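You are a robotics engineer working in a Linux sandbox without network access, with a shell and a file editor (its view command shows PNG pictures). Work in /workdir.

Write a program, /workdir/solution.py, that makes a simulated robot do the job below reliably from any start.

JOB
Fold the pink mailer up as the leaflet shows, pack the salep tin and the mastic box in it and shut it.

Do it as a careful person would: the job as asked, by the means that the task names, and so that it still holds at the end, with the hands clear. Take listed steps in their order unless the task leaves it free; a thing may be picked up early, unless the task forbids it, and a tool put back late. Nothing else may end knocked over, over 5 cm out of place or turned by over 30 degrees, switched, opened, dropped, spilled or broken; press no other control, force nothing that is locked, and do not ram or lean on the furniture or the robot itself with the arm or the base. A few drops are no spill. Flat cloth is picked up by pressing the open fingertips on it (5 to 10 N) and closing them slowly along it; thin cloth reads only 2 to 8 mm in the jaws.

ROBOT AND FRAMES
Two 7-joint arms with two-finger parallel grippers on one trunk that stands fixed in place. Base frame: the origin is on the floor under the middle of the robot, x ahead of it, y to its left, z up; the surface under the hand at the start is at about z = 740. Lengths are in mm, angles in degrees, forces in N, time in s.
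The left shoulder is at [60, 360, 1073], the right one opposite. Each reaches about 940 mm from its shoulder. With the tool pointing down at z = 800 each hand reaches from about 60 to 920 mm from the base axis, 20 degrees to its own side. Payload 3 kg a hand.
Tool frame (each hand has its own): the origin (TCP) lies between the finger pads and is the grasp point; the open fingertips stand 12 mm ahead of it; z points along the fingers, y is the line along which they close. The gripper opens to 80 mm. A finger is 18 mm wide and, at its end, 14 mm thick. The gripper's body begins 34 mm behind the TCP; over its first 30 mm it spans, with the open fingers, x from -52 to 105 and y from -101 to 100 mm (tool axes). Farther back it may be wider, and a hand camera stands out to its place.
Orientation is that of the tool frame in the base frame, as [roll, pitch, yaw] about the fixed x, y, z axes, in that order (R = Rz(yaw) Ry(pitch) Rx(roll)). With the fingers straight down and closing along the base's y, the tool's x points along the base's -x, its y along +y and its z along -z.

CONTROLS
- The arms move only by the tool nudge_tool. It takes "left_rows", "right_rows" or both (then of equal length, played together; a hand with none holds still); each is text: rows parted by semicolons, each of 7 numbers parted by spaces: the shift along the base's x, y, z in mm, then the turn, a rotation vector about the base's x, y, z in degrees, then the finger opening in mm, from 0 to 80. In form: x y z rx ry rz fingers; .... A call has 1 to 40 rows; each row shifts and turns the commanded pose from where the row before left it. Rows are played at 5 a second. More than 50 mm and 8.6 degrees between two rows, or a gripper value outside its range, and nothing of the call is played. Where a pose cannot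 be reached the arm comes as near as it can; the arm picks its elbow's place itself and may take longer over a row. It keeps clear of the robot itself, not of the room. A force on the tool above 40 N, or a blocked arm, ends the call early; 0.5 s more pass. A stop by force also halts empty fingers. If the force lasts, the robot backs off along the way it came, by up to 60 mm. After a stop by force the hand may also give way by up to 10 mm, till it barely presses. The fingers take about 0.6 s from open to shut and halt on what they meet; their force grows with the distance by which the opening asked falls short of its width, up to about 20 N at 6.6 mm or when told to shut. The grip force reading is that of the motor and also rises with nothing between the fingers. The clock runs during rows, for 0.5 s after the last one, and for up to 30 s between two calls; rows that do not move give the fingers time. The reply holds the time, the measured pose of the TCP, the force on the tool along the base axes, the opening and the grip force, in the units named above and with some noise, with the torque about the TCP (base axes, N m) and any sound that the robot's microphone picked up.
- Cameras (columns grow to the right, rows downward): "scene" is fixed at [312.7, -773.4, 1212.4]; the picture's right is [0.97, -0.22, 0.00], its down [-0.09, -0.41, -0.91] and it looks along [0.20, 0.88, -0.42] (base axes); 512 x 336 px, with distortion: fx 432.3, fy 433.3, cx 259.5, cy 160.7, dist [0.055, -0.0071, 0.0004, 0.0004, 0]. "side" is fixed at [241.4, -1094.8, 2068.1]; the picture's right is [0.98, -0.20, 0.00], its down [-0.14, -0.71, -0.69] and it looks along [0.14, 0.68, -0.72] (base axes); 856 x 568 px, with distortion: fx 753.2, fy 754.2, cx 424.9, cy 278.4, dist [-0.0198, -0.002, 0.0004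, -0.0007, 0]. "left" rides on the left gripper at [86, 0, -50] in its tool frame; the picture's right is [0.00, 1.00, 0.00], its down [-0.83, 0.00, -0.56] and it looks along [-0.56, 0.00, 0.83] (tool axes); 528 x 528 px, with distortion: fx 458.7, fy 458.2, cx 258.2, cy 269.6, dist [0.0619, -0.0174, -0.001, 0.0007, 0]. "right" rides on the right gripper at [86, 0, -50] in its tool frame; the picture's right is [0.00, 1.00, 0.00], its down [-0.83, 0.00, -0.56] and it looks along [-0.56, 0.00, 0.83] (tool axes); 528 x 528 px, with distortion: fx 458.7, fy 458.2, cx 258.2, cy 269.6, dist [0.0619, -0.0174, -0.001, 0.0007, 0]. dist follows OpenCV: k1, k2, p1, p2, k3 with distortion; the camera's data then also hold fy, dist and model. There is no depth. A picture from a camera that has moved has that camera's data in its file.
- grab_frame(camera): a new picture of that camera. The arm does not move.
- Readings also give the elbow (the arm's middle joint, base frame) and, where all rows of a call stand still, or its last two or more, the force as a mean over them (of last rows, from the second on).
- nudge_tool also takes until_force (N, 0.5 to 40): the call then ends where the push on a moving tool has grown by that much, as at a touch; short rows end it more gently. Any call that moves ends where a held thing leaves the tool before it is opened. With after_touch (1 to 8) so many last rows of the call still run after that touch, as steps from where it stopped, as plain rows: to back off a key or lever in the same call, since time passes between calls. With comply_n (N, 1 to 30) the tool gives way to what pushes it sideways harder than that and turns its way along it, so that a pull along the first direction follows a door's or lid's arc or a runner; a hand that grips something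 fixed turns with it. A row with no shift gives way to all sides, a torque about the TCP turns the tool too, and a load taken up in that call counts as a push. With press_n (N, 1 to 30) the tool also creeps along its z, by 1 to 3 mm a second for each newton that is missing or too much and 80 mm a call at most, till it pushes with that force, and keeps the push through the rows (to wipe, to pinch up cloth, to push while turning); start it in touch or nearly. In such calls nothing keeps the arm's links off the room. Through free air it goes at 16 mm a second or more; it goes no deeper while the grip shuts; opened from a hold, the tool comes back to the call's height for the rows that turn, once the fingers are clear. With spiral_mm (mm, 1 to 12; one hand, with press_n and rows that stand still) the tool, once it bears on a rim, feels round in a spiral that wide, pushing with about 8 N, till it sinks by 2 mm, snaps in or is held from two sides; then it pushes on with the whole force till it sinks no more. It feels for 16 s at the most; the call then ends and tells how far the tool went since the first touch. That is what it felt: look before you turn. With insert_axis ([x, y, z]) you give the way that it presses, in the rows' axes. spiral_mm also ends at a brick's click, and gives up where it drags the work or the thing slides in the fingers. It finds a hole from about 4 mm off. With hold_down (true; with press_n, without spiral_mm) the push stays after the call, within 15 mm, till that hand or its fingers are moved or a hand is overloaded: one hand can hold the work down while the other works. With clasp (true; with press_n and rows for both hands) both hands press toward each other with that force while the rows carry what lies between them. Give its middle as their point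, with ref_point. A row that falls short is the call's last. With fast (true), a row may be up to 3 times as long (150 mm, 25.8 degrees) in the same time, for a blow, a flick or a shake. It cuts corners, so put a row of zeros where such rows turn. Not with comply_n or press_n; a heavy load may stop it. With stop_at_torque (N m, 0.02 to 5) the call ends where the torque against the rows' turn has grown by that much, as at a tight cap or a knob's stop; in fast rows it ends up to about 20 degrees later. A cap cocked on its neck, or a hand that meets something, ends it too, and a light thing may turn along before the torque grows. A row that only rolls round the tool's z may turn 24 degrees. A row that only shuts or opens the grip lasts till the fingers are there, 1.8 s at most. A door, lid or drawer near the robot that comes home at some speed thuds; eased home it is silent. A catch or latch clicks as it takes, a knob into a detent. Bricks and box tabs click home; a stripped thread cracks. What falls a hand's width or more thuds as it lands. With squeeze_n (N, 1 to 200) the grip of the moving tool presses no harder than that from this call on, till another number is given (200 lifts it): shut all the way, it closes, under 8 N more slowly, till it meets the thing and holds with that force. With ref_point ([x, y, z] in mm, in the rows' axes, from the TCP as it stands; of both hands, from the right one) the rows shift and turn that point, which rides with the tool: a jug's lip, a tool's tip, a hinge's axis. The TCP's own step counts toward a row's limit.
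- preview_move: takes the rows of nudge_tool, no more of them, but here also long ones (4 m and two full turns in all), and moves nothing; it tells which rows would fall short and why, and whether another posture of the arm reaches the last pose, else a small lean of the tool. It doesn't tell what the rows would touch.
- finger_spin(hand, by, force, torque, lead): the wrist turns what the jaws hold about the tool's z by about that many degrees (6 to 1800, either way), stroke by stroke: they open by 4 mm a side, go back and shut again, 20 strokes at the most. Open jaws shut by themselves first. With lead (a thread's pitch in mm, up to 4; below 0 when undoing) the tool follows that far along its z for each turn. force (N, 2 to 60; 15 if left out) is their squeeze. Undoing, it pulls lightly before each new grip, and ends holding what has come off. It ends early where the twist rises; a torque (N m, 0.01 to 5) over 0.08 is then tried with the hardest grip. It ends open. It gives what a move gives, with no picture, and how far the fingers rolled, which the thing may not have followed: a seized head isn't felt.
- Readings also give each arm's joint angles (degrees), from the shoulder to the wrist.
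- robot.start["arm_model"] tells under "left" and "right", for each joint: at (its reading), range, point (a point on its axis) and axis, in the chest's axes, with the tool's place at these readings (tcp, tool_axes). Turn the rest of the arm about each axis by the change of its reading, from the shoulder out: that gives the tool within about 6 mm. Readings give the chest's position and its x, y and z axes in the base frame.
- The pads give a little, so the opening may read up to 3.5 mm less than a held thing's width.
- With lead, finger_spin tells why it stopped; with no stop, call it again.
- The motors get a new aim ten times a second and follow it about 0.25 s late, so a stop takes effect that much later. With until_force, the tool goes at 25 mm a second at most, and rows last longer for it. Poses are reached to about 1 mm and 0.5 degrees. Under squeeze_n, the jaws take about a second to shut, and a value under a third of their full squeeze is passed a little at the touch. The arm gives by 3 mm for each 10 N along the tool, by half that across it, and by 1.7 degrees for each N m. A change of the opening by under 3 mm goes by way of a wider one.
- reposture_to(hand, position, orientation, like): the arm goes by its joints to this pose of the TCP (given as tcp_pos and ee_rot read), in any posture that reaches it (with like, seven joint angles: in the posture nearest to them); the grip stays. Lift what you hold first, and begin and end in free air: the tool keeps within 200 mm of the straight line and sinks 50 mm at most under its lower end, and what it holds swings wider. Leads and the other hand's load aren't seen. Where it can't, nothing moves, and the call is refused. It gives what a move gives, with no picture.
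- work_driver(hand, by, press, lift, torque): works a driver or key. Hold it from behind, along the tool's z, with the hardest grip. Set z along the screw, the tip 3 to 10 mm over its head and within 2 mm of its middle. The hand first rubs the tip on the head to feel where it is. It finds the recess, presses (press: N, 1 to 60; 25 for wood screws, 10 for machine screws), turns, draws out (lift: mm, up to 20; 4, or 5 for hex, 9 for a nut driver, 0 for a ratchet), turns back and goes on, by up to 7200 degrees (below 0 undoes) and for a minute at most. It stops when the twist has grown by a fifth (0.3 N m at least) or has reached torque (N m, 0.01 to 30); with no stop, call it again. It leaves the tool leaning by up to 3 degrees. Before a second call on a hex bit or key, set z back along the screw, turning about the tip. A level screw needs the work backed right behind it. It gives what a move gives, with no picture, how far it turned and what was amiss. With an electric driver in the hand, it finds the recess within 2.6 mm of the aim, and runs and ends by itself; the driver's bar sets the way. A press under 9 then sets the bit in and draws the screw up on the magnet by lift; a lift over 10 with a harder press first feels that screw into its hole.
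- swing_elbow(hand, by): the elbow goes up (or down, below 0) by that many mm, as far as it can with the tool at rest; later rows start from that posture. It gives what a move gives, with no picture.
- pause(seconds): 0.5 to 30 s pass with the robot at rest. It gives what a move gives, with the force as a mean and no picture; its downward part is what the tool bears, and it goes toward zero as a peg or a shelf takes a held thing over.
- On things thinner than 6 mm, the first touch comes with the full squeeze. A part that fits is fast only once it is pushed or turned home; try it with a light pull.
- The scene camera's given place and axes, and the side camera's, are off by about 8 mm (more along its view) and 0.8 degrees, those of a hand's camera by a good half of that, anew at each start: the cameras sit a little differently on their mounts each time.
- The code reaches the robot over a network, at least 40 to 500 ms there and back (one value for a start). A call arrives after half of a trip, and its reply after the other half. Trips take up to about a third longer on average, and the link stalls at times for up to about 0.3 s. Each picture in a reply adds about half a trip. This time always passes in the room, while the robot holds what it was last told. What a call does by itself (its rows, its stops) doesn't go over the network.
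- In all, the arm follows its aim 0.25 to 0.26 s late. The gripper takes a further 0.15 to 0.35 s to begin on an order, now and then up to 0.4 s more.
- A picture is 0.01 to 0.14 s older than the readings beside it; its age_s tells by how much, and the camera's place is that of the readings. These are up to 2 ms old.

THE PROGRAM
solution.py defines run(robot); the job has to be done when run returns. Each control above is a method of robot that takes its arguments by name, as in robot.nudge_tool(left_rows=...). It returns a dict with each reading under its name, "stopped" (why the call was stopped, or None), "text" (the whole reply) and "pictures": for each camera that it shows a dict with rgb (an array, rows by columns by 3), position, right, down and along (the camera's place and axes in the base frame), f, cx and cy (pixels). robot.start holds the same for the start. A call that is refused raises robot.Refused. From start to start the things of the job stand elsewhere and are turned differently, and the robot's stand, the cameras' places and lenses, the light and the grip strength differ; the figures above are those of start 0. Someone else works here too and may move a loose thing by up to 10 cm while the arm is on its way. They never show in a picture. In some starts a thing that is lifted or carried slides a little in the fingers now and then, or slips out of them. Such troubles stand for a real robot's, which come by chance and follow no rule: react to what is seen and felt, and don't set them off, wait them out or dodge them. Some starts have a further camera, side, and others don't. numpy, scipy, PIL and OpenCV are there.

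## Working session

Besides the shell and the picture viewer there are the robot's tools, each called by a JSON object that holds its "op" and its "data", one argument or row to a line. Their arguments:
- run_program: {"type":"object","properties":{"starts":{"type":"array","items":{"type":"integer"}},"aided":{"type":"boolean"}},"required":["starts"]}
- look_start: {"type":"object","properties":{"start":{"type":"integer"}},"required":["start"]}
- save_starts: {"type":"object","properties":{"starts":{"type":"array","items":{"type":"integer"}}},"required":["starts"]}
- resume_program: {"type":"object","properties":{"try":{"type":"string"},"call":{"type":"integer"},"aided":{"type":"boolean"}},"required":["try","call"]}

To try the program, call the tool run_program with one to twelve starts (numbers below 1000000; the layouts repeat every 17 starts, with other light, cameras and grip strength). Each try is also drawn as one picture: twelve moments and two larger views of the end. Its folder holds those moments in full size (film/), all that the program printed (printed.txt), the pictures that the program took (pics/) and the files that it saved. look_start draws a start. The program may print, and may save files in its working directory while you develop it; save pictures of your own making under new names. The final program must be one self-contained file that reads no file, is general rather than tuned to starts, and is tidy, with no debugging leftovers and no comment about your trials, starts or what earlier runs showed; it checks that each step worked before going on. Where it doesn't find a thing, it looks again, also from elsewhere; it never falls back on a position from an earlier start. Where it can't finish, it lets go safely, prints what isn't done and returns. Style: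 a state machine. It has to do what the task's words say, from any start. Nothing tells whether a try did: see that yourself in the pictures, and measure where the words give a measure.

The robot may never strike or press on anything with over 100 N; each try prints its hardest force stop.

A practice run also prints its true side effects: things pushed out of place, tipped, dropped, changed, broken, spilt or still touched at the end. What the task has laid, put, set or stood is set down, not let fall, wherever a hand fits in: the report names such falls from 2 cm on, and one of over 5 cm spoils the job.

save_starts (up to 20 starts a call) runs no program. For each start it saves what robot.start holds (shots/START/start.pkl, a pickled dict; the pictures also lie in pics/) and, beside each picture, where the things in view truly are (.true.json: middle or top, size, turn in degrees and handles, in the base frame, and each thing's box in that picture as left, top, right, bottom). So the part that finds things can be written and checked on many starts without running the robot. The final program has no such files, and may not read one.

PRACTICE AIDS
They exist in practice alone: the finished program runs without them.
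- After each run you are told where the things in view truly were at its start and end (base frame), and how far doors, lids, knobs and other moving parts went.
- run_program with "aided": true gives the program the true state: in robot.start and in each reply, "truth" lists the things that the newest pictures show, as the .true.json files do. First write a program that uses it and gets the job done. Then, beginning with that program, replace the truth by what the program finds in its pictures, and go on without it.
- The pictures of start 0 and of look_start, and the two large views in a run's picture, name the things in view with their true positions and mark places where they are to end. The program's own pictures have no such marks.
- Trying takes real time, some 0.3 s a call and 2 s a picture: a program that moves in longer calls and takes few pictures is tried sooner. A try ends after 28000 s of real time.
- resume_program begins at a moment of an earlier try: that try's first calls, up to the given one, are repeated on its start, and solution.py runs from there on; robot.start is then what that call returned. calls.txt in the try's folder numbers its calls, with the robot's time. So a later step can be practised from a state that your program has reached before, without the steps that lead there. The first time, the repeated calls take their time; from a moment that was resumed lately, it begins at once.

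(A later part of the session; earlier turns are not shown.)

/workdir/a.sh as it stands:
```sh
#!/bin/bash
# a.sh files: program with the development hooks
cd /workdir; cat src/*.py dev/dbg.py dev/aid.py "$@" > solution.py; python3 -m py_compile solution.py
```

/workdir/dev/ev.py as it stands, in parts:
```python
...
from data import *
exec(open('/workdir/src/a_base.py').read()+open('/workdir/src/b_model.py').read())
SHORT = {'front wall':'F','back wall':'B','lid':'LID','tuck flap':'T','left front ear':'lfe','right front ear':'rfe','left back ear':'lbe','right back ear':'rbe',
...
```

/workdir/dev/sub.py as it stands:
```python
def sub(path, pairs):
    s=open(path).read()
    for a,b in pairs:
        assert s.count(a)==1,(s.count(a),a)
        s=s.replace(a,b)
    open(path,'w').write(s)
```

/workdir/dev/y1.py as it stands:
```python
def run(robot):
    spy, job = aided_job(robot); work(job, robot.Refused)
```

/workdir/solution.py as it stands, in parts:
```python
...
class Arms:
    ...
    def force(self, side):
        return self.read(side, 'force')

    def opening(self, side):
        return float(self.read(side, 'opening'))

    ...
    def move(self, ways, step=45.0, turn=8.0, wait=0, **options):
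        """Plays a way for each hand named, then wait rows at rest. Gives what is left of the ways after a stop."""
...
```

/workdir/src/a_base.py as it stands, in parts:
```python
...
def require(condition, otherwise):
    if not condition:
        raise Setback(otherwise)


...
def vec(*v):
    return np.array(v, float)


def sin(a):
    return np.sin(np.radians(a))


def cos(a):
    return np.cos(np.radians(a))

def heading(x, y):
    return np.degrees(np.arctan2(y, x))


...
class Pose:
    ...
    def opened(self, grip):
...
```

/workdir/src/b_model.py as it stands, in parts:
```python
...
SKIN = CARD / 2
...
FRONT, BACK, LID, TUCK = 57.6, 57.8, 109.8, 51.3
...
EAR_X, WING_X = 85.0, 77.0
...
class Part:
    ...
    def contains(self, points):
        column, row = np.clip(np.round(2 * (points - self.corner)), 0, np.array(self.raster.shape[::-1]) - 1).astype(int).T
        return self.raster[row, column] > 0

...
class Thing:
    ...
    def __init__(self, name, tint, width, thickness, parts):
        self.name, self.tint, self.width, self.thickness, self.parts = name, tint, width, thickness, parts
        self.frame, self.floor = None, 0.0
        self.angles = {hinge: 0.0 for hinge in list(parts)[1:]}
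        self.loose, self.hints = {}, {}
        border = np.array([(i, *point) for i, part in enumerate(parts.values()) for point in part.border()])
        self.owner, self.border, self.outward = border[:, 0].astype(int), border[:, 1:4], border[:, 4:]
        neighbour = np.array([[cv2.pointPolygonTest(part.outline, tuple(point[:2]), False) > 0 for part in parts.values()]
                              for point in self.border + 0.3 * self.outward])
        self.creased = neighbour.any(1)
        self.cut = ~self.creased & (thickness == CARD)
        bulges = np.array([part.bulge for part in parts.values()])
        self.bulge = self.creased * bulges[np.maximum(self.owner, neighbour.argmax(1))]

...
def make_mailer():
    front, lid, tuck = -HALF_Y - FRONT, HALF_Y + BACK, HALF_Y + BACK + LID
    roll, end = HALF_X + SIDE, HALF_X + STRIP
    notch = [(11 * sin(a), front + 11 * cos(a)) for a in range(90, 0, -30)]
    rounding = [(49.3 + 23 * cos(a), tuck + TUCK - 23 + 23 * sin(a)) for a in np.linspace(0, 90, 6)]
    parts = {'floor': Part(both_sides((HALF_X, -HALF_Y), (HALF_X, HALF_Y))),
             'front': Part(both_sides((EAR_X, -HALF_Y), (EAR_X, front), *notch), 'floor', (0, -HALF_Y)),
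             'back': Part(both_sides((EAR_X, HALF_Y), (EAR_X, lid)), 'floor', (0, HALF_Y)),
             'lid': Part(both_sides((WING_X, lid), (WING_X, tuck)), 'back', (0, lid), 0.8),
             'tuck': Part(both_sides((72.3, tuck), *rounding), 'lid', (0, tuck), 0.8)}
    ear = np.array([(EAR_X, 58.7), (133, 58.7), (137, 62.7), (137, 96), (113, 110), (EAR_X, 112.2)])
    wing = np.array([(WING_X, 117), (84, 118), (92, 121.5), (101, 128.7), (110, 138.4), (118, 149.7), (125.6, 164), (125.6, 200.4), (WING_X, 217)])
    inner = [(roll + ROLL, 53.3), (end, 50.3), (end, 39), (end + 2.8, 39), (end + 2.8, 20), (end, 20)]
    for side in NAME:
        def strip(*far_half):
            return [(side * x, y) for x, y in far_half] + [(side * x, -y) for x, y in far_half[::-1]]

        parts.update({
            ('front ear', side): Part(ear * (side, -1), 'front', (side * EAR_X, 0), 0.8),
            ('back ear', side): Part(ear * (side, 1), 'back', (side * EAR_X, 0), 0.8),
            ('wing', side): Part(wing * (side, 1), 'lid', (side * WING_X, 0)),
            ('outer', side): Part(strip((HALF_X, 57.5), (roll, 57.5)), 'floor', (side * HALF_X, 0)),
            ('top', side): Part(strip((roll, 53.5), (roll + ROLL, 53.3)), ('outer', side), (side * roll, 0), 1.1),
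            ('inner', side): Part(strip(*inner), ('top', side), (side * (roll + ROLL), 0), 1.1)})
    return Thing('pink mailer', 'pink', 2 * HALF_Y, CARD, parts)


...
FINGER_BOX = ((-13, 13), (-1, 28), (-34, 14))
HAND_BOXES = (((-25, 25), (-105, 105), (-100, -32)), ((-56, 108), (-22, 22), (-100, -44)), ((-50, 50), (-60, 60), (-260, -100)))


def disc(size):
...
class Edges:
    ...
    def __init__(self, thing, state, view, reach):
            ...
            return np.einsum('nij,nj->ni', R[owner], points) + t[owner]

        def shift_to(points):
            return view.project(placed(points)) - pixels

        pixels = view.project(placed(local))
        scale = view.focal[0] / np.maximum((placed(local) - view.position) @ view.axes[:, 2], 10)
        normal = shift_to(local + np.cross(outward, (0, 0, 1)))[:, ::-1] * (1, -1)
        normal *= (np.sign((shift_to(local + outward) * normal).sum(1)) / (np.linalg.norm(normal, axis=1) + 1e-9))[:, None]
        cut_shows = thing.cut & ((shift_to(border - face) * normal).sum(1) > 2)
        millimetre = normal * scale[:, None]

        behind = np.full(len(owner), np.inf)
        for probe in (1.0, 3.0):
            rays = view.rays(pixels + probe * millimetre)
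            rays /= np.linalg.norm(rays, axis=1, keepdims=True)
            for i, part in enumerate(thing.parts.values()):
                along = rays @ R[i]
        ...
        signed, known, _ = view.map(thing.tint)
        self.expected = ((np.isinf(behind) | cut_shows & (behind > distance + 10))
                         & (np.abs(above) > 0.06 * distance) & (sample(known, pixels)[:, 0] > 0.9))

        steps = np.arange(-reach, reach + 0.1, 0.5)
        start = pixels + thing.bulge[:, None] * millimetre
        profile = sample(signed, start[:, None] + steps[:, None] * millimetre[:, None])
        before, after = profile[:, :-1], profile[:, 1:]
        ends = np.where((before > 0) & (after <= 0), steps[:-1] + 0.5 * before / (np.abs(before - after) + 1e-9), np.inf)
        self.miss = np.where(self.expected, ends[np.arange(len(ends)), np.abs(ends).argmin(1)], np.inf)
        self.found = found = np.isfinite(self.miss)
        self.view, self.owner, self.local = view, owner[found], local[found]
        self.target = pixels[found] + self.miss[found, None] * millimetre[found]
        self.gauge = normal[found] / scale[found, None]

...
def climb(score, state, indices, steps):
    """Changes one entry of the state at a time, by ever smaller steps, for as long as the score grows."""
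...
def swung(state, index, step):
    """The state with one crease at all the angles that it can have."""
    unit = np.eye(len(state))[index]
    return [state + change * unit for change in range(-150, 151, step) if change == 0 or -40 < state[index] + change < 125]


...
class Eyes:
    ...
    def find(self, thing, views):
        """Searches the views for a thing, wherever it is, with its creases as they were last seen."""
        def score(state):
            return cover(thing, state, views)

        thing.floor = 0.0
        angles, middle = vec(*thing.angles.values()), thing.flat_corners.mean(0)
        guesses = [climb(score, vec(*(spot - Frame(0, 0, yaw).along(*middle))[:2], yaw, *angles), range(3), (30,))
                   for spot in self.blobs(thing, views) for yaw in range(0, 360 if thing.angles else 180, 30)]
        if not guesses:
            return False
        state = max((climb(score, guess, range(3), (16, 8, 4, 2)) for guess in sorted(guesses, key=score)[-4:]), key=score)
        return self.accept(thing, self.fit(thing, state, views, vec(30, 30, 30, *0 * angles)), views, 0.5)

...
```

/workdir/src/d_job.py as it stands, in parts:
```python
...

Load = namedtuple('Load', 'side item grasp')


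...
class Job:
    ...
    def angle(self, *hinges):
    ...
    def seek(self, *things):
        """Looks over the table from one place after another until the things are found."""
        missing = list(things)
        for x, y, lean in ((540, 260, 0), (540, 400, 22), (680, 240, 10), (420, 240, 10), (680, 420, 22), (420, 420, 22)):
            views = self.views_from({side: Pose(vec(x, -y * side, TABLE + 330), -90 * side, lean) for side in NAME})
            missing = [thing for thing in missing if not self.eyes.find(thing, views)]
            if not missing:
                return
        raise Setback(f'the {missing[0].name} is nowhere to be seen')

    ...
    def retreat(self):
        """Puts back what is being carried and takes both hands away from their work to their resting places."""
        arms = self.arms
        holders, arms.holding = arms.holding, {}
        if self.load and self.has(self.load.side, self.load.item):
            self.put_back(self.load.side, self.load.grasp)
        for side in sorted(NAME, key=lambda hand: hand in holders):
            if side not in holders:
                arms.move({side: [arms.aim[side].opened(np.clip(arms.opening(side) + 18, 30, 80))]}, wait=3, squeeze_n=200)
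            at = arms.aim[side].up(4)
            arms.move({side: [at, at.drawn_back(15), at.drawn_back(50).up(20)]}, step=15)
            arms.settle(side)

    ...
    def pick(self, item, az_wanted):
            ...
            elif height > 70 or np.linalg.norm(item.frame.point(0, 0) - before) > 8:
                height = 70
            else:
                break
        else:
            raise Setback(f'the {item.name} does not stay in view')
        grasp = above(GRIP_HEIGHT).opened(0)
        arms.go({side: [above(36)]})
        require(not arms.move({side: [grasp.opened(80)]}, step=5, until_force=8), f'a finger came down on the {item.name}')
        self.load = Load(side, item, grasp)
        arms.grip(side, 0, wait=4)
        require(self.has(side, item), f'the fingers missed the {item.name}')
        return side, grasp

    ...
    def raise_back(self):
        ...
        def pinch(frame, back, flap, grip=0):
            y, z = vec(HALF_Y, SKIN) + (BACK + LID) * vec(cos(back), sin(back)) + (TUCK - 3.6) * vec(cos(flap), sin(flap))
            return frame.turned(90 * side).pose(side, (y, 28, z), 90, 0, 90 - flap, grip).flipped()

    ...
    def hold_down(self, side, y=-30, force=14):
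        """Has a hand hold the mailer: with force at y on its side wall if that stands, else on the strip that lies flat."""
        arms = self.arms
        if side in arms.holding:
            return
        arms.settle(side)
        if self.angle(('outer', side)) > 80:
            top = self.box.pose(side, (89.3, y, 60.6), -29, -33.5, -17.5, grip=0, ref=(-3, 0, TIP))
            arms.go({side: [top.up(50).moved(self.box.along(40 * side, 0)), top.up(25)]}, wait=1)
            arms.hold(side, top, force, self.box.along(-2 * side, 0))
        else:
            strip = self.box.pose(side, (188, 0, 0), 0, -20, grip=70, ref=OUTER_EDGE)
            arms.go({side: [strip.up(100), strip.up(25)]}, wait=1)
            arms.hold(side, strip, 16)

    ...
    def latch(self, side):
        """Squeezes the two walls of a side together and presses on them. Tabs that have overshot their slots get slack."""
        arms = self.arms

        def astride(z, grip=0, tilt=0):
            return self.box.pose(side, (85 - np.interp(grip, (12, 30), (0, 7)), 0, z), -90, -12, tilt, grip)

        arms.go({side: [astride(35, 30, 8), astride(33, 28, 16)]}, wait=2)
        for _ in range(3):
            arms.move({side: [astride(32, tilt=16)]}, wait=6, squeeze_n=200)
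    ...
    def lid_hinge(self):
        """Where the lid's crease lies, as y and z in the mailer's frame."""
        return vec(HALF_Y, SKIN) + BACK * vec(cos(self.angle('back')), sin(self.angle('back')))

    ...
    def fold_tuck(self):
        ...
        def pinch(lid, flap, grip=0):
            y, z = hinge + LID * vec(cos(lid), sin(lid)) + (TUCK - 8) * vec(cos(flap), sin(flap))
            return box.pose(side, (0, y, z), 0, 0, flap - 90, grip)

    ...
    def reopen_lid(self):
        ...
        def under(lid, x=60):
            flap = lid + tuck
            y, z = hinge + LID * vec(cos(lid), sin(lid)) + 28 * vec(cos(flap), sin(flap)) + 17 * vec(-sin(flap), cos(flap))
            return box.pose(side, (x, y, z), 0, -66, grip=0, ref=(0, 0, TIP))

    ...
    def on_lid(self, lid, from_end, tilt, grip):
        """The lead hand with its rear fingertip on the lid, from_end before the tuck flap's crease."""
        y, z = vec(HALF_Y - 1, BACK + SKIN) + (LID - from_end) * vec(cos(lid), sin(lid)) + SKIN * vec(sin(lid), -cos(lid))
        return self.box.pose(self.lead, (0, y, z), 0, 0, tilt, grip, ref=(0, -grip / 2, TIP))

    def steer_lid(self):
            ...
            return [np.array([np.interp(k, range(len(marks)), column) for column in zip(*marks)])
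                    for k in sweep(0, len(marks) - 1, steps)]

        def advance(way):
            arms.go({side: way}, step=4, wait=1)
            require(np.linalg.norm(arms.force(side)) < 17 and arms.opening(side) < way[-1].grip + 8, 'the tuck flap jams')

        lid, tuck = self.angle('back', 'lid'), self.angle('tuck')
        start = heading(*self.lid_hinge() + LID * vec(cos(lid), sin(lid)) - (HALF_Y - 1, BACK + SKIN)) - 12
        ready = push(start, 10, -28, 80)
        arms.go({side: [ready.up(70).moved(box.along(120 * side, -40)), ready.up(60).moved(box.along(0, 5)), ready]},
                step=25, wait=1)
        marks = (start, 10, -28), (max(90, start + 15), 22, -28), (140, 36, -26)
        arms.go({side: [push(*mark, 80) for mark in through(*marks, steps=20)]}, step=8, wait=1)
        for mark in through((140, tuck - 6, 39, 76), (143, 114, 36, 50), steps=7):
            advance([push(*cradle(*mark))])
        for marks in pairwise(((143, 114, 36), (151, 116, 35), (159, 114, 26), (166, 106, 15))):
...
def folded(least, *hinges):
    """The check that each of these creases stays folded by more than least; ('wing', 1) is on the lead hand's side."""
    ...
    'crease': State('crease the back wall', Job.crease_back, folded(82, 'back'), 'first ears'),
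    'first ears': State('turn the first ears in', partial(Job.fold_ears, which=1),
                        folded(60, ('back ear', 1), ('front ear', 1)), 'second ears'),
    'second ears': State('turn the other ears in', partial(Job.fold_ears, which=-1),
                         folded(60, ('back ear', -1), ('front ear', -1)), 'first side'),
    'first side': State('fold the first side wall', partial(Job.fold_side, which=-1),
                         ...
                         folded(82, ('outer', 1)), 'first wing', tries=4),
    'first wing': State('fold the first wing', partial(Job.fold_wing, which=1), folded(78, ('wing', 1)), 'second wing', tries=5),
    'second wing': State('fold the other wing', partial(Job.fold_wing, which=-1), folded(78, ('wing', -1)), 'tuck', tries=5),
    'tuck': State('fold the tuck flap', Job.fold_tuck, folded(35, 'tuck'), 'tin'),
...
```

```bash
cd /workdir; ./a.sh dev/y1.py; (OMP_NUM_THREADS=1 python3 dry2.py 9 | sed -E 's/:[0-9]+ / /' > /tmp/before.txt); python3 - <<'E'
import sys,re; sys.path.insert(0,'dev')
from sub import sub
sub('src/a_base.py', [('''def heading(x, y):''', '''def polar(radius, a):
    return radius * vec(cos(a), sin(a))


def heading(x, y):''')])
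sub('src/b_model.py', [
('''        column, row = np.clip(np.round(2 * (points - self.corner)), 0, np.array(self.raster.shape[::-1]) - 1).astype(int).T
''','''        last = np.array(self.raster.shape[::-1]) - 1
        column, row = np.clip(np.round(2 * (points - self.corner)), 0, last).astype(int).T
'''),
('''        neighbour = np.array([[cv2.pointPolygonTest(part.outline, tuple(point[:2]), False) > 0 for part in parts.values()]
                              for point in self.border + 0.3 * self.outward])''',
'''        neighbour = np.array([[cv2.pointPolygonTest(part.outline, (x, y), False) > 0 for part in parts.values()]
                              for x, y, _ in self.border + 0.3 * self.outward])'''),
('''(118, 149.7), (125.6, 164), (125.6, 200.4), (WING_X, 217)])''', '''(118, 149.7), (125.6, 164),
                     (125.6, 200.4), (WING_X, 217)])'''),
('''HAND_BOXES = (((-25, 25), (-105, 105), (-100, -32)), ((-56, 108), (-22, 22), (-100, -44)), ((-50, 50), (-60, 60), (-260, -100)))''',
'''HAND_BOXES = (((-25, 25), (-105, 105), (-100, -32)),
              ((-56, 108), (-22, 22), (-100, -44)),
              ((-50, 50), (-60, 60), (-260, -100)))'''),
('''        normal *= (np.sign((shift_to(local + outward) * normal).sum(1)) / (np.linalg.norm(normal, axis=1) + 1e-9))[:, None]
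''','''        normal /= np.linalg.norm(normal, axis=1, keepdims=True) + 1e-9
        normal *= np.sign((shift_to(local + outward) * normal).sum(1, keepdims=True))
'''),
('''        ends = np.where((before > 0) & (after <= 0), steps[:-1] + 0.5 * before / (np.abs(before - after) + 1e-9), np.inf)
''','''        crossing = steps[:-1] + 0.5 * before / (np.abs(before - after) + 1e-9)
        ends = np.where((before > 0) & (after <= 0), crossing, np.inf)
'''),
('''    return [state + change * unit for change in range(-150, 151, step) if change == 0 or -40 < state[index] + change < 125]''',
'''    return [state + by * unit for by in range(-150, 151, step) if by == 0 or -40 < state[index] + by < 125]'''),
('''        state = max((climb(score, guess, range(3), (16, 8, 4, 2)) for guess in sorted(guesses, key=score)[-4:]), key=score)
''','''        best = sorted(guesses, key=score)[-4:]
        state = max((climb(score, guess, range(3), (16, 8, 4, 2)) for guess in best), key=score)
'''),
])
sub('src/d_job.py', [
('''        for x, y, lean in ((540, 260, 0), (540, 400, 22), (680, 240, 10), (420, 240, 10), (680, 420, 22), (420, 420, 22)):''',
'''        for x, y, lean in LOOKOUTS:'''),
('''Load = namedtuple('Load', 'side item grasp')
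''','''LOOKOUTS = ((540, 260, 0), (540, 400, 22), (680, 240, 10), (420, 240, 10), (680, 420, 22), (420, 420, 22))
Load = namedtuple('Load', 'side item grasp')
'''),
('''                arms.move({side: [arms.aim[side].opened(np.clip(arms.opening(side) + 18, 30, 80))]}, wait=3, squeeze_n=200)
''','''                wider = np.clip(arms.opening(side) + 18, 30, 80)
                arms.move({side: [arms.aim[side].opened(wider)]}, wait=3, squeeze_n=200)
'''),
('''step=5, until_force=8), f'a finger came down''','''step=5, until_force=8),
                f'a finger came down'''),
('''(BACK + LID) * vec(cos(back), sin(back)) + (TUCK - 3.6) * vec(cos(flap), sin(flap))''','''polar(BACK + LID, back) + polar(TUCK - 3.6, flap)'''),
('''"""Has a hand hold the mailer: with force at y on its side wall if that stands, else on the strip that lies flat."""''',
'''"""Has a hand hold the mailer: with force at y on its side wall if that stands, else on the flat strip."""'''),
('''"""Squeezes the two walls of a side together and presses on them. Tabs that have overshot their slots get slack."""''',
'''"""Squeezes the two walls of a side together and presses on them. Tabs that do not click home get slack."""'''),
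('''LID * vec(cos(lid), sin(lid)) + 28 * vec(cos(flap), sin(flap)) + 17 * vec(-sin(flap), cos(flap))''','''polar(LID, lid) + polar(28, flap) + polar(17, flap + 90)'''),
('''(LID - from_end) * vec(cos(lid), sin(lid)) + SKIN * vec(sin(lid), -cos(lid))''','''polar(LID - from_end, lid) + polar(SKIN, lid - 90)'''),
('''            require(np.linalg.norm(arms.force(side)) < 17 and arms.opening(side) < way[-1].grip + 8, 'the tuck flap jams')''',
'''            require(np.linalg.norm(arms.force(side)) < 17 and arms.opening(side) < way[-1].grip + 8,
                    'the tuck flap jams')'''),
('''BACK * vec(cos(self.angle('back')), sin(self.angle('back')))''','''polar(BACK, self.angle('back'))'''),
('''LID * vec(cos(lid), sin(lid)) + (TUCK - 8) * vec(cos(flap), sin(flap))''','''polar(LID, lid) + polar(TUCK - 8, flap)'''),
('''self.lid_hinge() + LID * vec(cos(lid), sin(lid))''','''self.lid_hinge() + polar(LID, lid)'''),
('''which=1), folded(78, ('wing', 1)), 'second wing', tries=5),''','''which=1),
                        folded(78, ('wing', 1)), 'second wing', tries=5),'''),
('''which=-1), folded(78, ('wing', -1)), 'tuck', tries=5),''','''which=-1),
                         folded(78, ('wing', -1)), 'tuck', tries=5),'''),
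])
E
./a.sh dev/y1.py; (OMP_NUM_THREADS=1 python3 dry2.py 9 | sed -E 's/:[0-9]+ / /' > /tmp/after.txt); wc -l /tmp/before.txt /tmp/after.txt; diff /tmp/before.txt /tmp/after.txt | head; awk 'length>120{print FILENAME":"FNR": "$0}' src/*.py; cat src/*.py > solution.py; python3 -m py_compile solution.py
```

```text
  401 /tmp/before.txt
  401 /tmp/after.txt
  802 total
```

{"op": "run_program", "data": {
  "starts": [102,103,104,105,106,107,108,109,110,111,112,113],
  "aided": false
}}

```text
start 102: the program ran to its end; ended at 984 s after 477 calls; force stops 1, the hardest at 40 N; side effects: none; picture: runs/059_start102/film.png
truly, at the start (base frame, mm): pink mailer middle [422.0, 156.0, 741.0], turned -135.0 degrees; salep tin middle [363.0, 364.0, 748.0], turned -112.0 degrees; pink mailer inside top [425.0, 153.0, 743.0], turned -135.0 degrees; mastic box middle [492.0, -273.0, 748.0], turned 178.0 degrees; pink mailer left front ear middle [440.0, 293.0, 741.0], turned to -0.0 degrees (shut 90.0, open 0.0); pink mailer tuck flap middle [598.0, -21.0, 741.0], turned to -0.0 degrees (shut 90.0, open 0.0); pink mailer left wall top middle [528.0, 261.0, 741.0], turned to 0.0 degrees (shut 90.0, open 0.0); pink mailer left outer wall middle [505.0, 239.0, 741.0], turned to -0.0 degrees (shut 90.0, open 0.0); pink mailer left inner wall middle [551.0, 284.0, 741.0], turned to 0.0 degrees (shut 90.0, open 0.0); pink mailer front wall middle [362.0, 216.0, 741.0], turned to 0.0 degrees (shut 90.0, open 0.0); pink mailer right lid wing middle [472.0, -34.0, 741.0], turned to 0.0 degrees (shut 90.0, open 0.0); pink mailer lid middle [541.0, 36.0, 741.0], turned to -0.0 degrees (shut 90.0, open 0.0); pink mailer left back ear middle [559.0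, 173.0, 741.0], turned to 0.0 degrees (shut 90.0, open 0.0); pink mailer left lid wing middle [612.0, 104.0, 741.0], turned to 0.0 degrees (shut 90.0, open 0.0); pink mailer back wall middle [482.0, 95.0, 741.0], turned to -0.0 degrees (shut 90.0, open 0.0); pink mailer right back ear middle [403.0, 19.0, 741.0], turned to 0.0 degrees (shut 90.0, open 0.0)
truly, at the end (base frame, mm): pink mailer middle [493.0, -62.0, 741.0], turned -91.0 degrees; salep tin middle [500.0, -28.0, 751.0], turned -1.0 degrees; pink mailer inside top [497.0, -62.0, 743.0], turned -91.0 degrees; mastic box middle [499.0, -83.0, 751.0], turned 179.0 degrees; pink mailer right wall top middle [492.0, -148.0, 800.0], turned to 80.3 degrees (shut 90.0, open 0.0); pink mailer right back ear middle [523.0, -148.0, 769.0], turned to 89.5 degrees (shut 90.0, open 0.0); pink mailer right outer wall middle [492.0, -151.0, 771.0], turned to 89.6 degrees (shut 90.0, open 0.0); pink mailer right inner wall middle [492.0, -144.0, 772.0], turned to 98.9 degrees (shut 90.0, open 0.0); pink mailer right lid wing middle [492.0, -139.0, 776.0], turned to 91.2 degrees (shut 90.0, open 0.0); pink mailer right front ear middle [458.0, -147.0, 771.0], turned to 89.5 degrees (shut 90.0, open 0.0); pink mailer lid middle [494.0, -62.0, 797.0], turned to 91.1 degrees (shut 90.0, open 0.0); pink mailer back wall middle [549.0, -63.0, 771.0], turned to 91.3 degrees (shut 90.0, open 0.0); pink mailer tuck flap middle [439.0, -61.0, 769.0], turned to 88.4 degrees (shut 90.0, open 0.0); pink mailer front wall middle [434.0, -61.0, 770.0], turned to 84.8 degrees (shut 90.0, open 0.0); pink mailer left wall top middle [495.0, 23.0, 800.0], turned to 83.5 degrees (shut 90.0, open 0.0); pink mailer left outer wall middle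 [495.0, 26.0, 771.0], turned to 89.5 degrees (shut 90.0, open 0.0)
truly, parts that move: pink mailer left front ear turns from 90 (shut) to 0 (open) degrees: -0 at the start, -15.8 to 142.7 on the way, 89.5 at the end; pink mailer tuck flap turns from 90 (shut) to 0 (open) degrees: -0 at the start, -25.8 to 119 on the way, 88.4 at the end; pink mailer left wall top turns from 90 (shut) to 0 (open) degrees: 0 at the start, -1.5 to 93.7 on the way, 83.5 at the end; pink mailer left outer wall turns from 90 (shut) to 0 (open) degrees: -0 at the start, -0.8 to 90.4 on the way, 89.5 at the end; pink mailer left inner wall turns from 90 (shut) to 0 (open) degrees: 0 at the start, -1.1 to 118.5 on the way, 95.8 at the end; pink mailer front wall turns from 90 (shut) to 0 (open) degrees: 0 at the start, 0 to 144 on the way, 84.8 at the end; pink mailer right lid wing turns from 90 (shut) to 0 (open) degrees: 0 at the start, 0 to 155.7 on the way, 91.2 at the end; pink mailer lid turns from 90 (shut) to 0 (open) degrees: -0 at the start, -43.5 to 91.1 on the way, 91.1 at the end
The mailer is folded, packed and shut.

start 103: the program ran to its end; ended at 962 s after 473 calls; force stops 0; side effects: none; picture: runs/059_start103/film.png
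truly, at the start (base frame, mm): pink mailer middle [657.0, -51.0, 741.0], turned -161.0 degrees; salep tin middle [603.0, 325.0, 748.0], turned -173.0 degrees; pink mailer inside top [659.0, -55.0, 743.0], turned -161.0 degrees; mastic box middle [484.0, -397.0, 748.0], turned 33.0 degrees; pink mailer right lid wing middle [621.0, -244.0, 741.0], turned to 0.0 degrees (shut 90.0, open 0.0); pink mailer right back ear middle [581.0, -167.0, 741.0], turned to 0.0 degrees (shut 90.0, open 0.0); pink mailer right inner wall middle [486.0, -111.0, 741.0], turned to 0.0 degrees (shut 90.0, open 0.0); pink mailer right wall top middle [516.0, -100.0, 741.0], turned to 0.0 degrees (shut 90.0, open 0.0); pink mailer lid middle [713.0, -211.0, 741.0], turned to -0.0 degrees (shut 90.0, open 0.0); pink mailer tuck flap middle [739.0, -287.0, 741.0], turned to -0.0 degrees (shut 90.0, open 0.0); pink mailer right outer wall middle [546.0, -90.0, 741.0], turned to -0.0 degrees (shut 90.0, open 0.0); pink mailer back wall middle [686.0, -132.0, 741.0], turned to -0.0 degrees (shut 90.0, open 0.0); pink mailer right front ear middle [526.0, -8.0, 741.0], turned to -0.0 degrees (shut 90.0, open 0.0); pink mailer front wall middle [629.0, 29.0, 741.0], turned to 0.0 degrees (shut 90.0, open 0.0); pink mailer left lid wing middle [806.0, -180.0, 741.0], turned to 0.0 degrees (shut 90.0, open 0.0); pink mailer left front ear middle [733.0, 64.0, 741.0], turned to -0.0 degrees (shut 90.0, open 0.0)
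truly, at the end (base frame, mm): pink mailer middle [532.0, -61.0, 741.0], turned -92.0 degrees; salep tin middle [539.0, -27.0, 751.0], turned 178.0 degrees; pink mailer inside top [536.0, -62.0, 743.0], turned -92.0 degrees; mastic box middle [535.0, -83.0, 751.0], turned -2.0 degrees; pink mailer right wall top middle [528.0, -147.0, 800.0], turned to 85.5 degrees (shut 90.0, open 0.0); pink mailer right outer wall middle [528.0, -150.0, 771.0], turned to 89.5 degrees (shut 90.0, open 0.0); pink mailer right back ear middle [559.0, -148.0, 769.0], turned to 89.5 degrees (shut 90.0, open 0.0); pink mailer right inner wall middle [528.0, -143.0, 772.0], turned to 93.8 degrees (shut 90.0, open 0.0); pink mailer right lid wing middle [529.0, -138.0, 776.0], turned to 91.7 degrees (shut 90.0, open 0.0); pink mailer right front ear middle [495.0, -145.0, 771.0], turned to 89.5 degrees (shut 90.0, open 0.0); pink mailer lid middle [532.0, -61.0, 797.0], turned to 91.4 degrees (shut 90.0, open 0.0); pink mailer back wall middle [587.0, -64.0, 771.0], turned to 91.0 degrees (shut 90.0, open 0.0); pink mailer tuck flap middle [478.0, -59.0, 769.0], turned to 88.1 degrees (shut 90.0, open 0.0); pink mailer front wall middle [473.0, -59.0, 770.0], turned to 86.3 degrees (shut 90.0, open 0.0); pink mailer left wall top middle [535.0, 24.0, 800.0], turned to 84.3 degrees (shut 90.0, open 0.0); pink mailer left outer wall middle [535.0, 27.0, 771.0], turned to 89.5 degrees (shut 90.0, open 0.0)
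truly, parts that move: pink mailer right lid wing turns from 90 (shut) to 0 (open) degrees: 0 at the start, 0 to 156.5 on the way, 91.7 at the end; pink mailer right back ear turns from 90 (shut) to 0 (open) degrees: 0 at the start, -32.3 to 144 on the way, 89.5 at the end; pink mailer right inner wall turns from 90 (shut) to 0 (open) degrees: 0 at the start, -0.3 to 115.5 on the way, 93.8 at the end; pink mailer right wall top turns from 90 (shut) to 0 (open) degrees: 0 at the start, -0.7 to 98.4 on the way, 85.5 at the end; pink mailer lid turns from 90 (shut) to 0 (open) degrees: -0 at the start, -41.7 to 91.5 on the way, 91.4 at the end; pink mailer tuck flap turns from 90 (shut) to 0 (open) degrees: -0 at the start, -24.2 to 119.6 on the way, 88.1 at the end; pink mailer right outer wall turns from 90 (shut) to 0 (open) degrees: -0 at the start, -0.3 to 90.4 on the way, 89.5 at the end; pink mailer back wall turns from 90 (shut) to 0 (open) degrees: -0 at the start, -0 to 149.2 on the way, 91 at the end
The mailer is folded, packed and shut.

start 104: the program ran to its end; ended at 934 s after 454 calls; force stops 0; side effects: none; picture: runs/059_start104/film.png
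truly, at the start (base frame, mm): pink mailer middle [635.0, 32.0, 741.0], turned 173.0 degrees; salep tin middle [743.0, 387.0, 748.0], turned 138.0 degrees; pink mailer inside top [635.0, 29.0, 743.0], turned 173.0 degrees; mastic box middle [591.0, -413.0, 748.0], turned -172.0 degrees; pink mailer right lid wing middle [517.0, -125.0, 741.0], turned to 0.0 degrees (shut 90.0, open 0.0); pink mailer lid middle [615.0, -136.0, 741.0], turned to -0.0 degrees (shut 90.0, open 0.0); pink mailer tuck flap middle [605.0, -215.0, 741.0], turned to -0.0 degrees (shut 90.0, open 0.0); pink mailer right back ear middle [516.0, -38.0, 741.0], turned to 0.0 degrees (shut 90.0, open 0.0); pink mailer right front ear middle [536.0, 129.0, 741.0], turned to -0.0 degrees (shut 90.0, open 0.0); pink mailer front wall middle [645.0, 117.0, 741.0], turned to 0.0 degrees (shut 90.0, open 0.0); pink mailer back wall middle [625.0, -53.0, 741.0], turned to -0.0 degrees (shut 90.0, open 0.0); pink mailer right outer wall middle [518.0, 47.0, 741.0], turned to -0.0 degrees (shut 90.0, open 0.0); pink mailer left lid wing middle [712.0, -149.0, 741.0], turned to 0.0 degrees (shut 90.0, open 0.0); pink mailer right wall top middle [486.0, 51.0, 741.0], turned to -0.0 degrees (shut 90.0, open 0.0); pink mailer right inner wall middle [455.0, 55.0, 741.0], turned to -0.0 degrees (shut 90.0, open 0.0); pink mailer left front ear middle [754.0, 103.0, 741.0], turned to -0.0 degrees (shut 90.0, open 0.0)
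truly, at the end (base frame, mm): pink mailer middle [537.0, -64.0, 741.0], turned -91.0 degrees; salep tin middle [541.0, -33.0, 751.0], turned 180.0 degrees; mastic box middle [542.0, -86.0, 751.0], turned 180.0 degrees; pink mailer right wall top middle [536.0, -150.0, 800.0], turned to 87.7 degrees (shut 90.0, open 0.0); pink mailer right outer wall middle [536.0, -153.0, 771.0], turned to 89.5 degrees (shut 90.0, open 0.0); pink mailer right lid wing middle [537.0, -142.0, 776.0], turned to 89.6 degrees (shut 90.0, open 0.0); pink mailer right inner wall middle [536.0, -146.0, 771.0], turned to 91.6 degrees (shut 90.0, open 0.0); pink mailer right front ear middle [503.0, -149.0, 771.0], turned to 89.5 degrees (shut 90.0, open 0.0); pink mailer right back ear middle [567.0, -150.0, 769.0], turned to 89.5 degrees (shut 90.0, open 0.0); pink mailer lid middle [538.0, -64.0, 797.0], turned to 91.1 degrees (shut 90.0, open 0.0); pink mailer back wall middle [593.0, -65.0, 771.0], turned to 91.3 degrees (shut 90.0, open 0.0); pink mailer tuck flap middle [483.0, -64.0, 769.0], turned to 88.4 degrees (shut 90.0, open 0.0); pink mailer front wall middle [479.0, -64.0, 770.0], turned to 86.1 degrees (shut 90.0, open 0.0); pink mailer left wall top middle [538.0, 21.0, 800.0], turned to 82.9 degrees (shut 90.0, open 0.0); pink mailer left outer wall middle [538.0, 24.0, 771.0], turned to 89.6 degrees (shut 90.0, open 0.0); pink mailer left front ear middle [504.0, 21.0, 771.0], turned to 89.5 degrees (shut 90.0, open 0.0)
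truly, parts that move: pink mailer right lid wing turns from 90 (shut) to 0 (open) degrees: 0 at the start, 0 to 152.9 on the way, 89.6 at the end; pink mailer lid turns from 90 (shut) to 0 (open) degrees: -0 at the start, -43.2 to 91.2 on the way, 91.1 at the end; pink mailer tuck flap turns from 90 (shut) to 0 (open) degrees: -0 at the start, -25.3 to 115.9 on the way, 88.4 at the end; pink mailer right back ear turns from 90 (shut) to 0 (open) degrees: 0 at the start, -31.5 to 140.4 on the way, 89.5 at the end; pink mailer right front ear turns from 90 (shut) to 0 (open) degrees: -0 at the start, -26.7 to 143.7 on the way, 89.5 at the end; pink mailer front wall turns from 90 (shut) to 0 (open) degrees: 0 at the start, 0 to 147.9 on the way, 86.1 at the end; pink mailer back wall turns from 90 (shut) to 0 (open) degrees: -0 at the start, -0 to 149 on the way, 91.3 at the end; pink mailer right outer wall turns from 90 (shut) to 0 (open) degrees: -0 at the start, -0 to 90.4 on the way, 89.5 at the end
The mailer is folded, packed and shut.

start 105: the program ran to its end; ended at 1044 s after 477 calls; force stops 0; side effects: none; picture: runs/059_start105/film.png
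truly, at the start (base frame, mm): pink mailer middle [558.0, -8.0, 741.0], turned -118.0 degrees; salep tin middle [528.0, 355.0, 748.0], turned 127.0 degrees; pink mailer inside top [562.0, -10.0, 743.0], turned -118.0 degrees; mastic box middle [531.0, -325.0, 748.0], turned -70.0 degrees; pink mailer right wall top middle [487.0, -140.0, 741.0], turned to 0.0 degrees (shut 90.0, open 0.0); pink mailer right inner wall middle [471.0, -168.0, 741.0], turned to 0.0 degrees (shut 90.0, open 0.0); pink mailer right outer wall middle [502.0, -112.0, 741.0], turned to -0.0 degrees (shut 90.0, open 0.0); pink mailer right back ear middle [580.0, -145.0, 741.0], turned to 0.0 degrees (shut 90.0, open 0.0); pink mailer right front ear middle [432.0, -65.0, 741.0], turned to -0.0 degrees (shut 90.0, open 0.0); pink mailer right lid wing middle [661.0, -176.0, 741.0], turned to 0.0 degrees (shut 90.0, open 0.0); pink mailer back wall middle [633.0, -49.0, 741.0], turned to -0.0 degrees (shut 90.0, open 0.0); pink mailer front wall middle [483.0, 32.0, 741.0], turned to 0.0 degrees (shut 90.0, open 0.0); pink mailer lid middle [707.0, -89.0, 741.0], turned to -0.0 degrees (shut 90.0, open 0.0); pink mailer left front ear middle [536.0, 128.0, 741.0], turned to -0.0 degrees (shut 90.0, open 0.0); pink mailer left inner wall middle [645.0, 151.0, 741.0], turned to 0.0 degrees (shut 90.0, open 0.0); pink mailer left wall top middle [630.0, 123.0, 741.0], turned to 0.0 degrees (shut 90.0, open 0.0)
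truly, at the end (base frame, mm): pink mailer middle [501.0, -64.0, 741.0], turned -93.0 degrees; salep tin middle [506.0, -31.0, 751.0], turned 177.0 degrees; pink mailer inside top [504.0, -64.0, 743.0], turned -93.0 degrees; mastic box middle [503.0, -86.0, 751.0], turned -3.0 degrees; pink mailer right wall top middle [496.0, -149.0, 800.0], turned to 87.9 degrees (shut 90.0, open 0.0); pink mailer right back ear middle [527.0, -150.0, 769.0], turned to 89.5 degrees (shut 90.0, open 0.0); pink mailer right outer wall middle [496.0, -152.0, 771.0], turned to 89.5 degrees (shut 90.0, open 0.0); pink mailer right lid wing middle [497.0, -141.0, 776.0], turned to 90.0 degrees (shut 90.0, open 0.0); pink mailer right inner wall middle [496.0, -145.0, 771.0], turned to 91.4 degrees (shut 90.0, open 0.0); pink mailer right front ear middle [462.0, -147.0, 771.0], turned to 89.5 degrees (shut 90.0, open 0.0); pink mailer lid middle [501.0, -64.0, 797.0], turned to 91.0 degrees (shut 90.0, open 0.0); pink mailer back wall middle [556.0, -67.0, 771.0], turned to 91.3 degrees (shut 90.0, open 0.0); pink mailer tuck flap middle [447.0, -61.0, 769.0], turned to 88.4 degrees (shut 90.0, open 0.0); pink mailer front wall middle [442.0, -61.0, 770.0], turned to 85.5 degrees (shut 90.0, open 0.0); pink mailer left wall top middle [505.0, 21.0, 800.0], turned to 82.5 degrees (shut 90.0, open 0.0); pink mailer left outer wall middle [505.0, 25.0, 771.0], turned to 89.6 degrees (shut 90.0, open 0.0)
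truly, parts that move: pink mailer right wall top turns from 90 (shut) to 0 (open) degrees: 0 at the start, -0.7 to 97.6 on the way, 87.9 at the end; pink mailer right inner wall turns from 90 (shut) to 0 (open) degrees: 0 at the start, -0.4 to 119.1 on the way, 91.4 at the end; pink mailer right outer wall turns from 90 (shut) to 0 (open) degrees: -0 at the start, -0 to 90.4 on the way, 89.5 at the end; pink mailer right back ear turns from 90 (shut) to 0 (open) degrees: 0 at the start, -28.6 to 141.1 on the way, 89.5 at the end; pink mailer right front ear turns from 90 (shut) to 0 (open) degrees: -0 at the start, -28 to 142.4 on the way, 89.5 at the end; pink mailer right lid wing turns from 90 (shut) to 0 (open) degrees: 0 at the start, 0 to 156 on the way, 90 at the end; pink mailer back wall turns from 90 (shut) to 0 (open) degrees: -0 at the start, -0.1 to 148.5 on the way, 91.3 at the end; pink mailer front wall turns from 90 (shut) to 0 (open) degrees: 0 at the start, 0 to 148.7 on the way, 85.5 at the end
The mailer is folded, packed and shut.

start 106: the program ran to its end; ended at 974 s after 467 calls; force stops 0; side effects: none; picture: runs/059_start106/film.png
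truly, at the start (base frame, mm): pink mailer middle [564.0, 6.0, 741.0], turned -46.0 degrees; salep tin middle [504.0, 283.0, 748.0], turned -65.0 degrees; pink mailer inside top [567.0, 9.0, 743.0], turned -46.0 degrees; mastic box middle [443.0, -235.0, 748.0], turned 41.0 degrees; pink mailer left back ear middle [547.0, 144.0, 741.0], turned to 0.0 degrees (shut 90.0, open 0.0); pink mailer left lid wing middle [617.0, 196.0, 741.0], turned to 0.0 degrees (shut 90.0, open 0.0); pink mailer right front ear middle [580.0, -131.0, 741.0], turned to -0.0 degrees (shut 90.0, open 0.0); pink mailer left inner wall middle [437.0, 136.0, 741.0], turned to 0.0 degrees (shut 90.0, open 0.0); pink mailer left wall top middle [459.0, 114.0, 741.0], turned to 0.0 degrees (shut 90.0, open 0.0); pink mailer left outer wall middle [482.0, 90.0, 741.0], turned to -0.0 degrees (shut 90.0, open 0.0); pink mailer right inner wall middle [691.0, -123.0, 741.0], turned to 0.0 degrees (shut 90.0, open 0.0); pink mailer right wall top middle [668.0, -101.0, 741.0], turned to 0.0 degrees (shut 90.0, open 0.0); pink mailer right outer wall middle [646.0, -78.0, 741.0], turned to -0.0 degrees (shut 90.0, open 0.0); pink mailer back wall middle [625.0, 66.0, 741.0], turned to -0.0 degrees (shut 90.0, open 0.0); pink mailer lid middle [685.0, 125.0, 741.0], turned to -0.0 degrees (shut 90.0, open 0.0); pink mailer front wall middle [503.0, -53.0, 741.0], turned to 0.0 degrees (shut 90.0, open 0.0)
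truly, at the end (base frame, mm): pink mailer middle [495.0, 61.0, 741.0], turned -87.0 degrees; salep tin middle [496.0, 94.0, 751.0], turned 3.0 degrees; pink mailer inside top [499.0, 61.0, 743.0], turned -87.0 degrees; mastic box middle [500.0, 40.0, 751.0], turned 3.0 degrees; pink mailer left wall top middle [491.0, 146.0, 800.0], turned to 87.1 degrees (shut 90.0, open 0.0); pink mailer left back ear middle [522.0, 147.0, 769.0], turned to 89.5 degrees (shut 90.0, open 0.0); pink mailer left outer wall middle [491.0, 149.0, 771.0], turned to 89.5 degrees (shut 90.0, open 0.0); pink mailer left lid wing middle [492.0, 137.0, 776.0], turned to 91.2 degrees (shut 90.0, open 0.0); pink mailer left inner wall middle [491.0, 142.0, 771.0], turned to 92.2 degrees (shut 90.0, open 0.0); pink mailer left front ear middle [457.0, 144.0, 771.0], turned to 89.5 degrees (shut 90.0, open 0.0); pink mailer lid middle [495.0, 61.0, 797.0], turned to 91.1 degrees (shut 90.0, open 0.0); pink mailer back wall middle [551.0, 63.0, 771.0], turned to 91.3 degrees (shut 90.0, open 0.0); pink mailer tuck flap middle [441.0, 58.0, 769.0], turned to 88.4 degrees (shut 90.0, open 0.0); pink mailer right wall top middle [499.0, -24.0, 800.0], turned to 83.8 degrees (shut 90.0, open 0.0); pink mailer front wall middle [437.0, 58.0, 770.0], turned to 85.9 degrees (shut 90.0, open 0.0); pink mailer right outer wall middle [499.0, -28.0, 771.0], turned to 89.5 degrees (shut 90.0, open 0.0)
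truly, parts that move: pink mailer left back ear turns from 90 (shut) to 0 (open) degrees: 0 at the start, -32.1 to 143.3 on the way, 89.5 at the end; pink mailer left lid wing turns from 90 (shut) to 0 (open) degrees: 0 at the start, 0 to 155.5 on the way, 91.2 at the end; pink mailer right front ear turns from 90 (shut) to 0 (open) degrees: -0 at the start, -27.8 to 143.9 on the way, 89.5 at the end; pink mailer left inner wall turns from 90 (shut) to 0 (open) degrees: 0 at the start, -0.2 to 115.8 on the way, 92.2 at the end; pink mailer left wall top turns from 90 (shut) to 0 (open) degrees: 0 at the start, -0.6 to 98 on the way, 87.1 at the end; pink mailer left outer wall turns from 90 (shut) to 0 (open) degrees: -0 at the start, -0 to 90.4 on the way, 89.5 at the end; pink mailer right inner wall turns from 90 (shut) to 0 (open) degrees: 0 at the start, -1 to 111.9 on the way, 95.5 at the end; pink mailer right wall top turns from 90 (shut) to 0 (open) degrees: 0 at the start, -1.4 to 98.9 on the way, 83.8 at the end
The mailer is folded, packed and shut.

start 107: the program ran to its end; ended at 1173 s after 510 calls; force stops 0; side effects: none; picture: runs/059_start107/film.png
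truly, at the start (base frame, mm): pink mailer middle [547.0, -9.0, 741.0], turned -127.0 degrees; salep tin middle [637.0, 335.0, 748.0], turned 74.0 degrees; pink mailer inside top [550.0, -12.0, 743.0], turned -127.0 degrees; mastic box middle [562.0, -356.0, 748.0], turned 74.0 degrees; pink mailer right lid wing middle [624.0, -190.0, 741.0], turned to 0.0 degrees (shut 90.0, open 0.0); pink mailer tuck flap middle [746.0, -159.0, 741.0], turned to -0.0 degrees (shut 90.0, open 0.0); pink mailer lid middle [682.0, -111.0, 741.0], turned to -0.0 degrees (shut 90.0, open 0.0); pink mailer right back ear middle [548.0, -148.0, 741.0], turned to 0.0 degrees (shut 90.0, open 0.0); pink mailer back wall middle [615.0, -61.0, 741.0], turned to -0.0 degrees (shut 90.0, open 0.0); pink mailer left front ear middle [546.0, 129.0, 741.0], turned to -0.0 degrees (shut 90.0, open 0.0); pink mailer left lid wing middle [742.0, -33.0, 741.0], turned to 0.0 degrees (shut 90.0, open 0.0); pink mailer left inner wall middle [656.0, 136.0, 741.0], turned to 0.0 degrees (shut 90.0, open 0.0); pink mailer right outer wall middle [476.0, -103.0, 741.0], turned to -0.0 degrees (shut 90.0, open 0.0); pink mailer left wall top middle [637.0, 110.0, 741.0], turned to 0.0 degrees (shut 90.0, open 0.0); pink mailer right wall top middle [456.0, -129.0, 741.0], turned to 0.0 degrees (shut 90.0, open 0.0); pink mailer left outer wall middle [617.0, 85.0, 741.0], turned to -0.0 degrees (shut 90.0, open 0.0)
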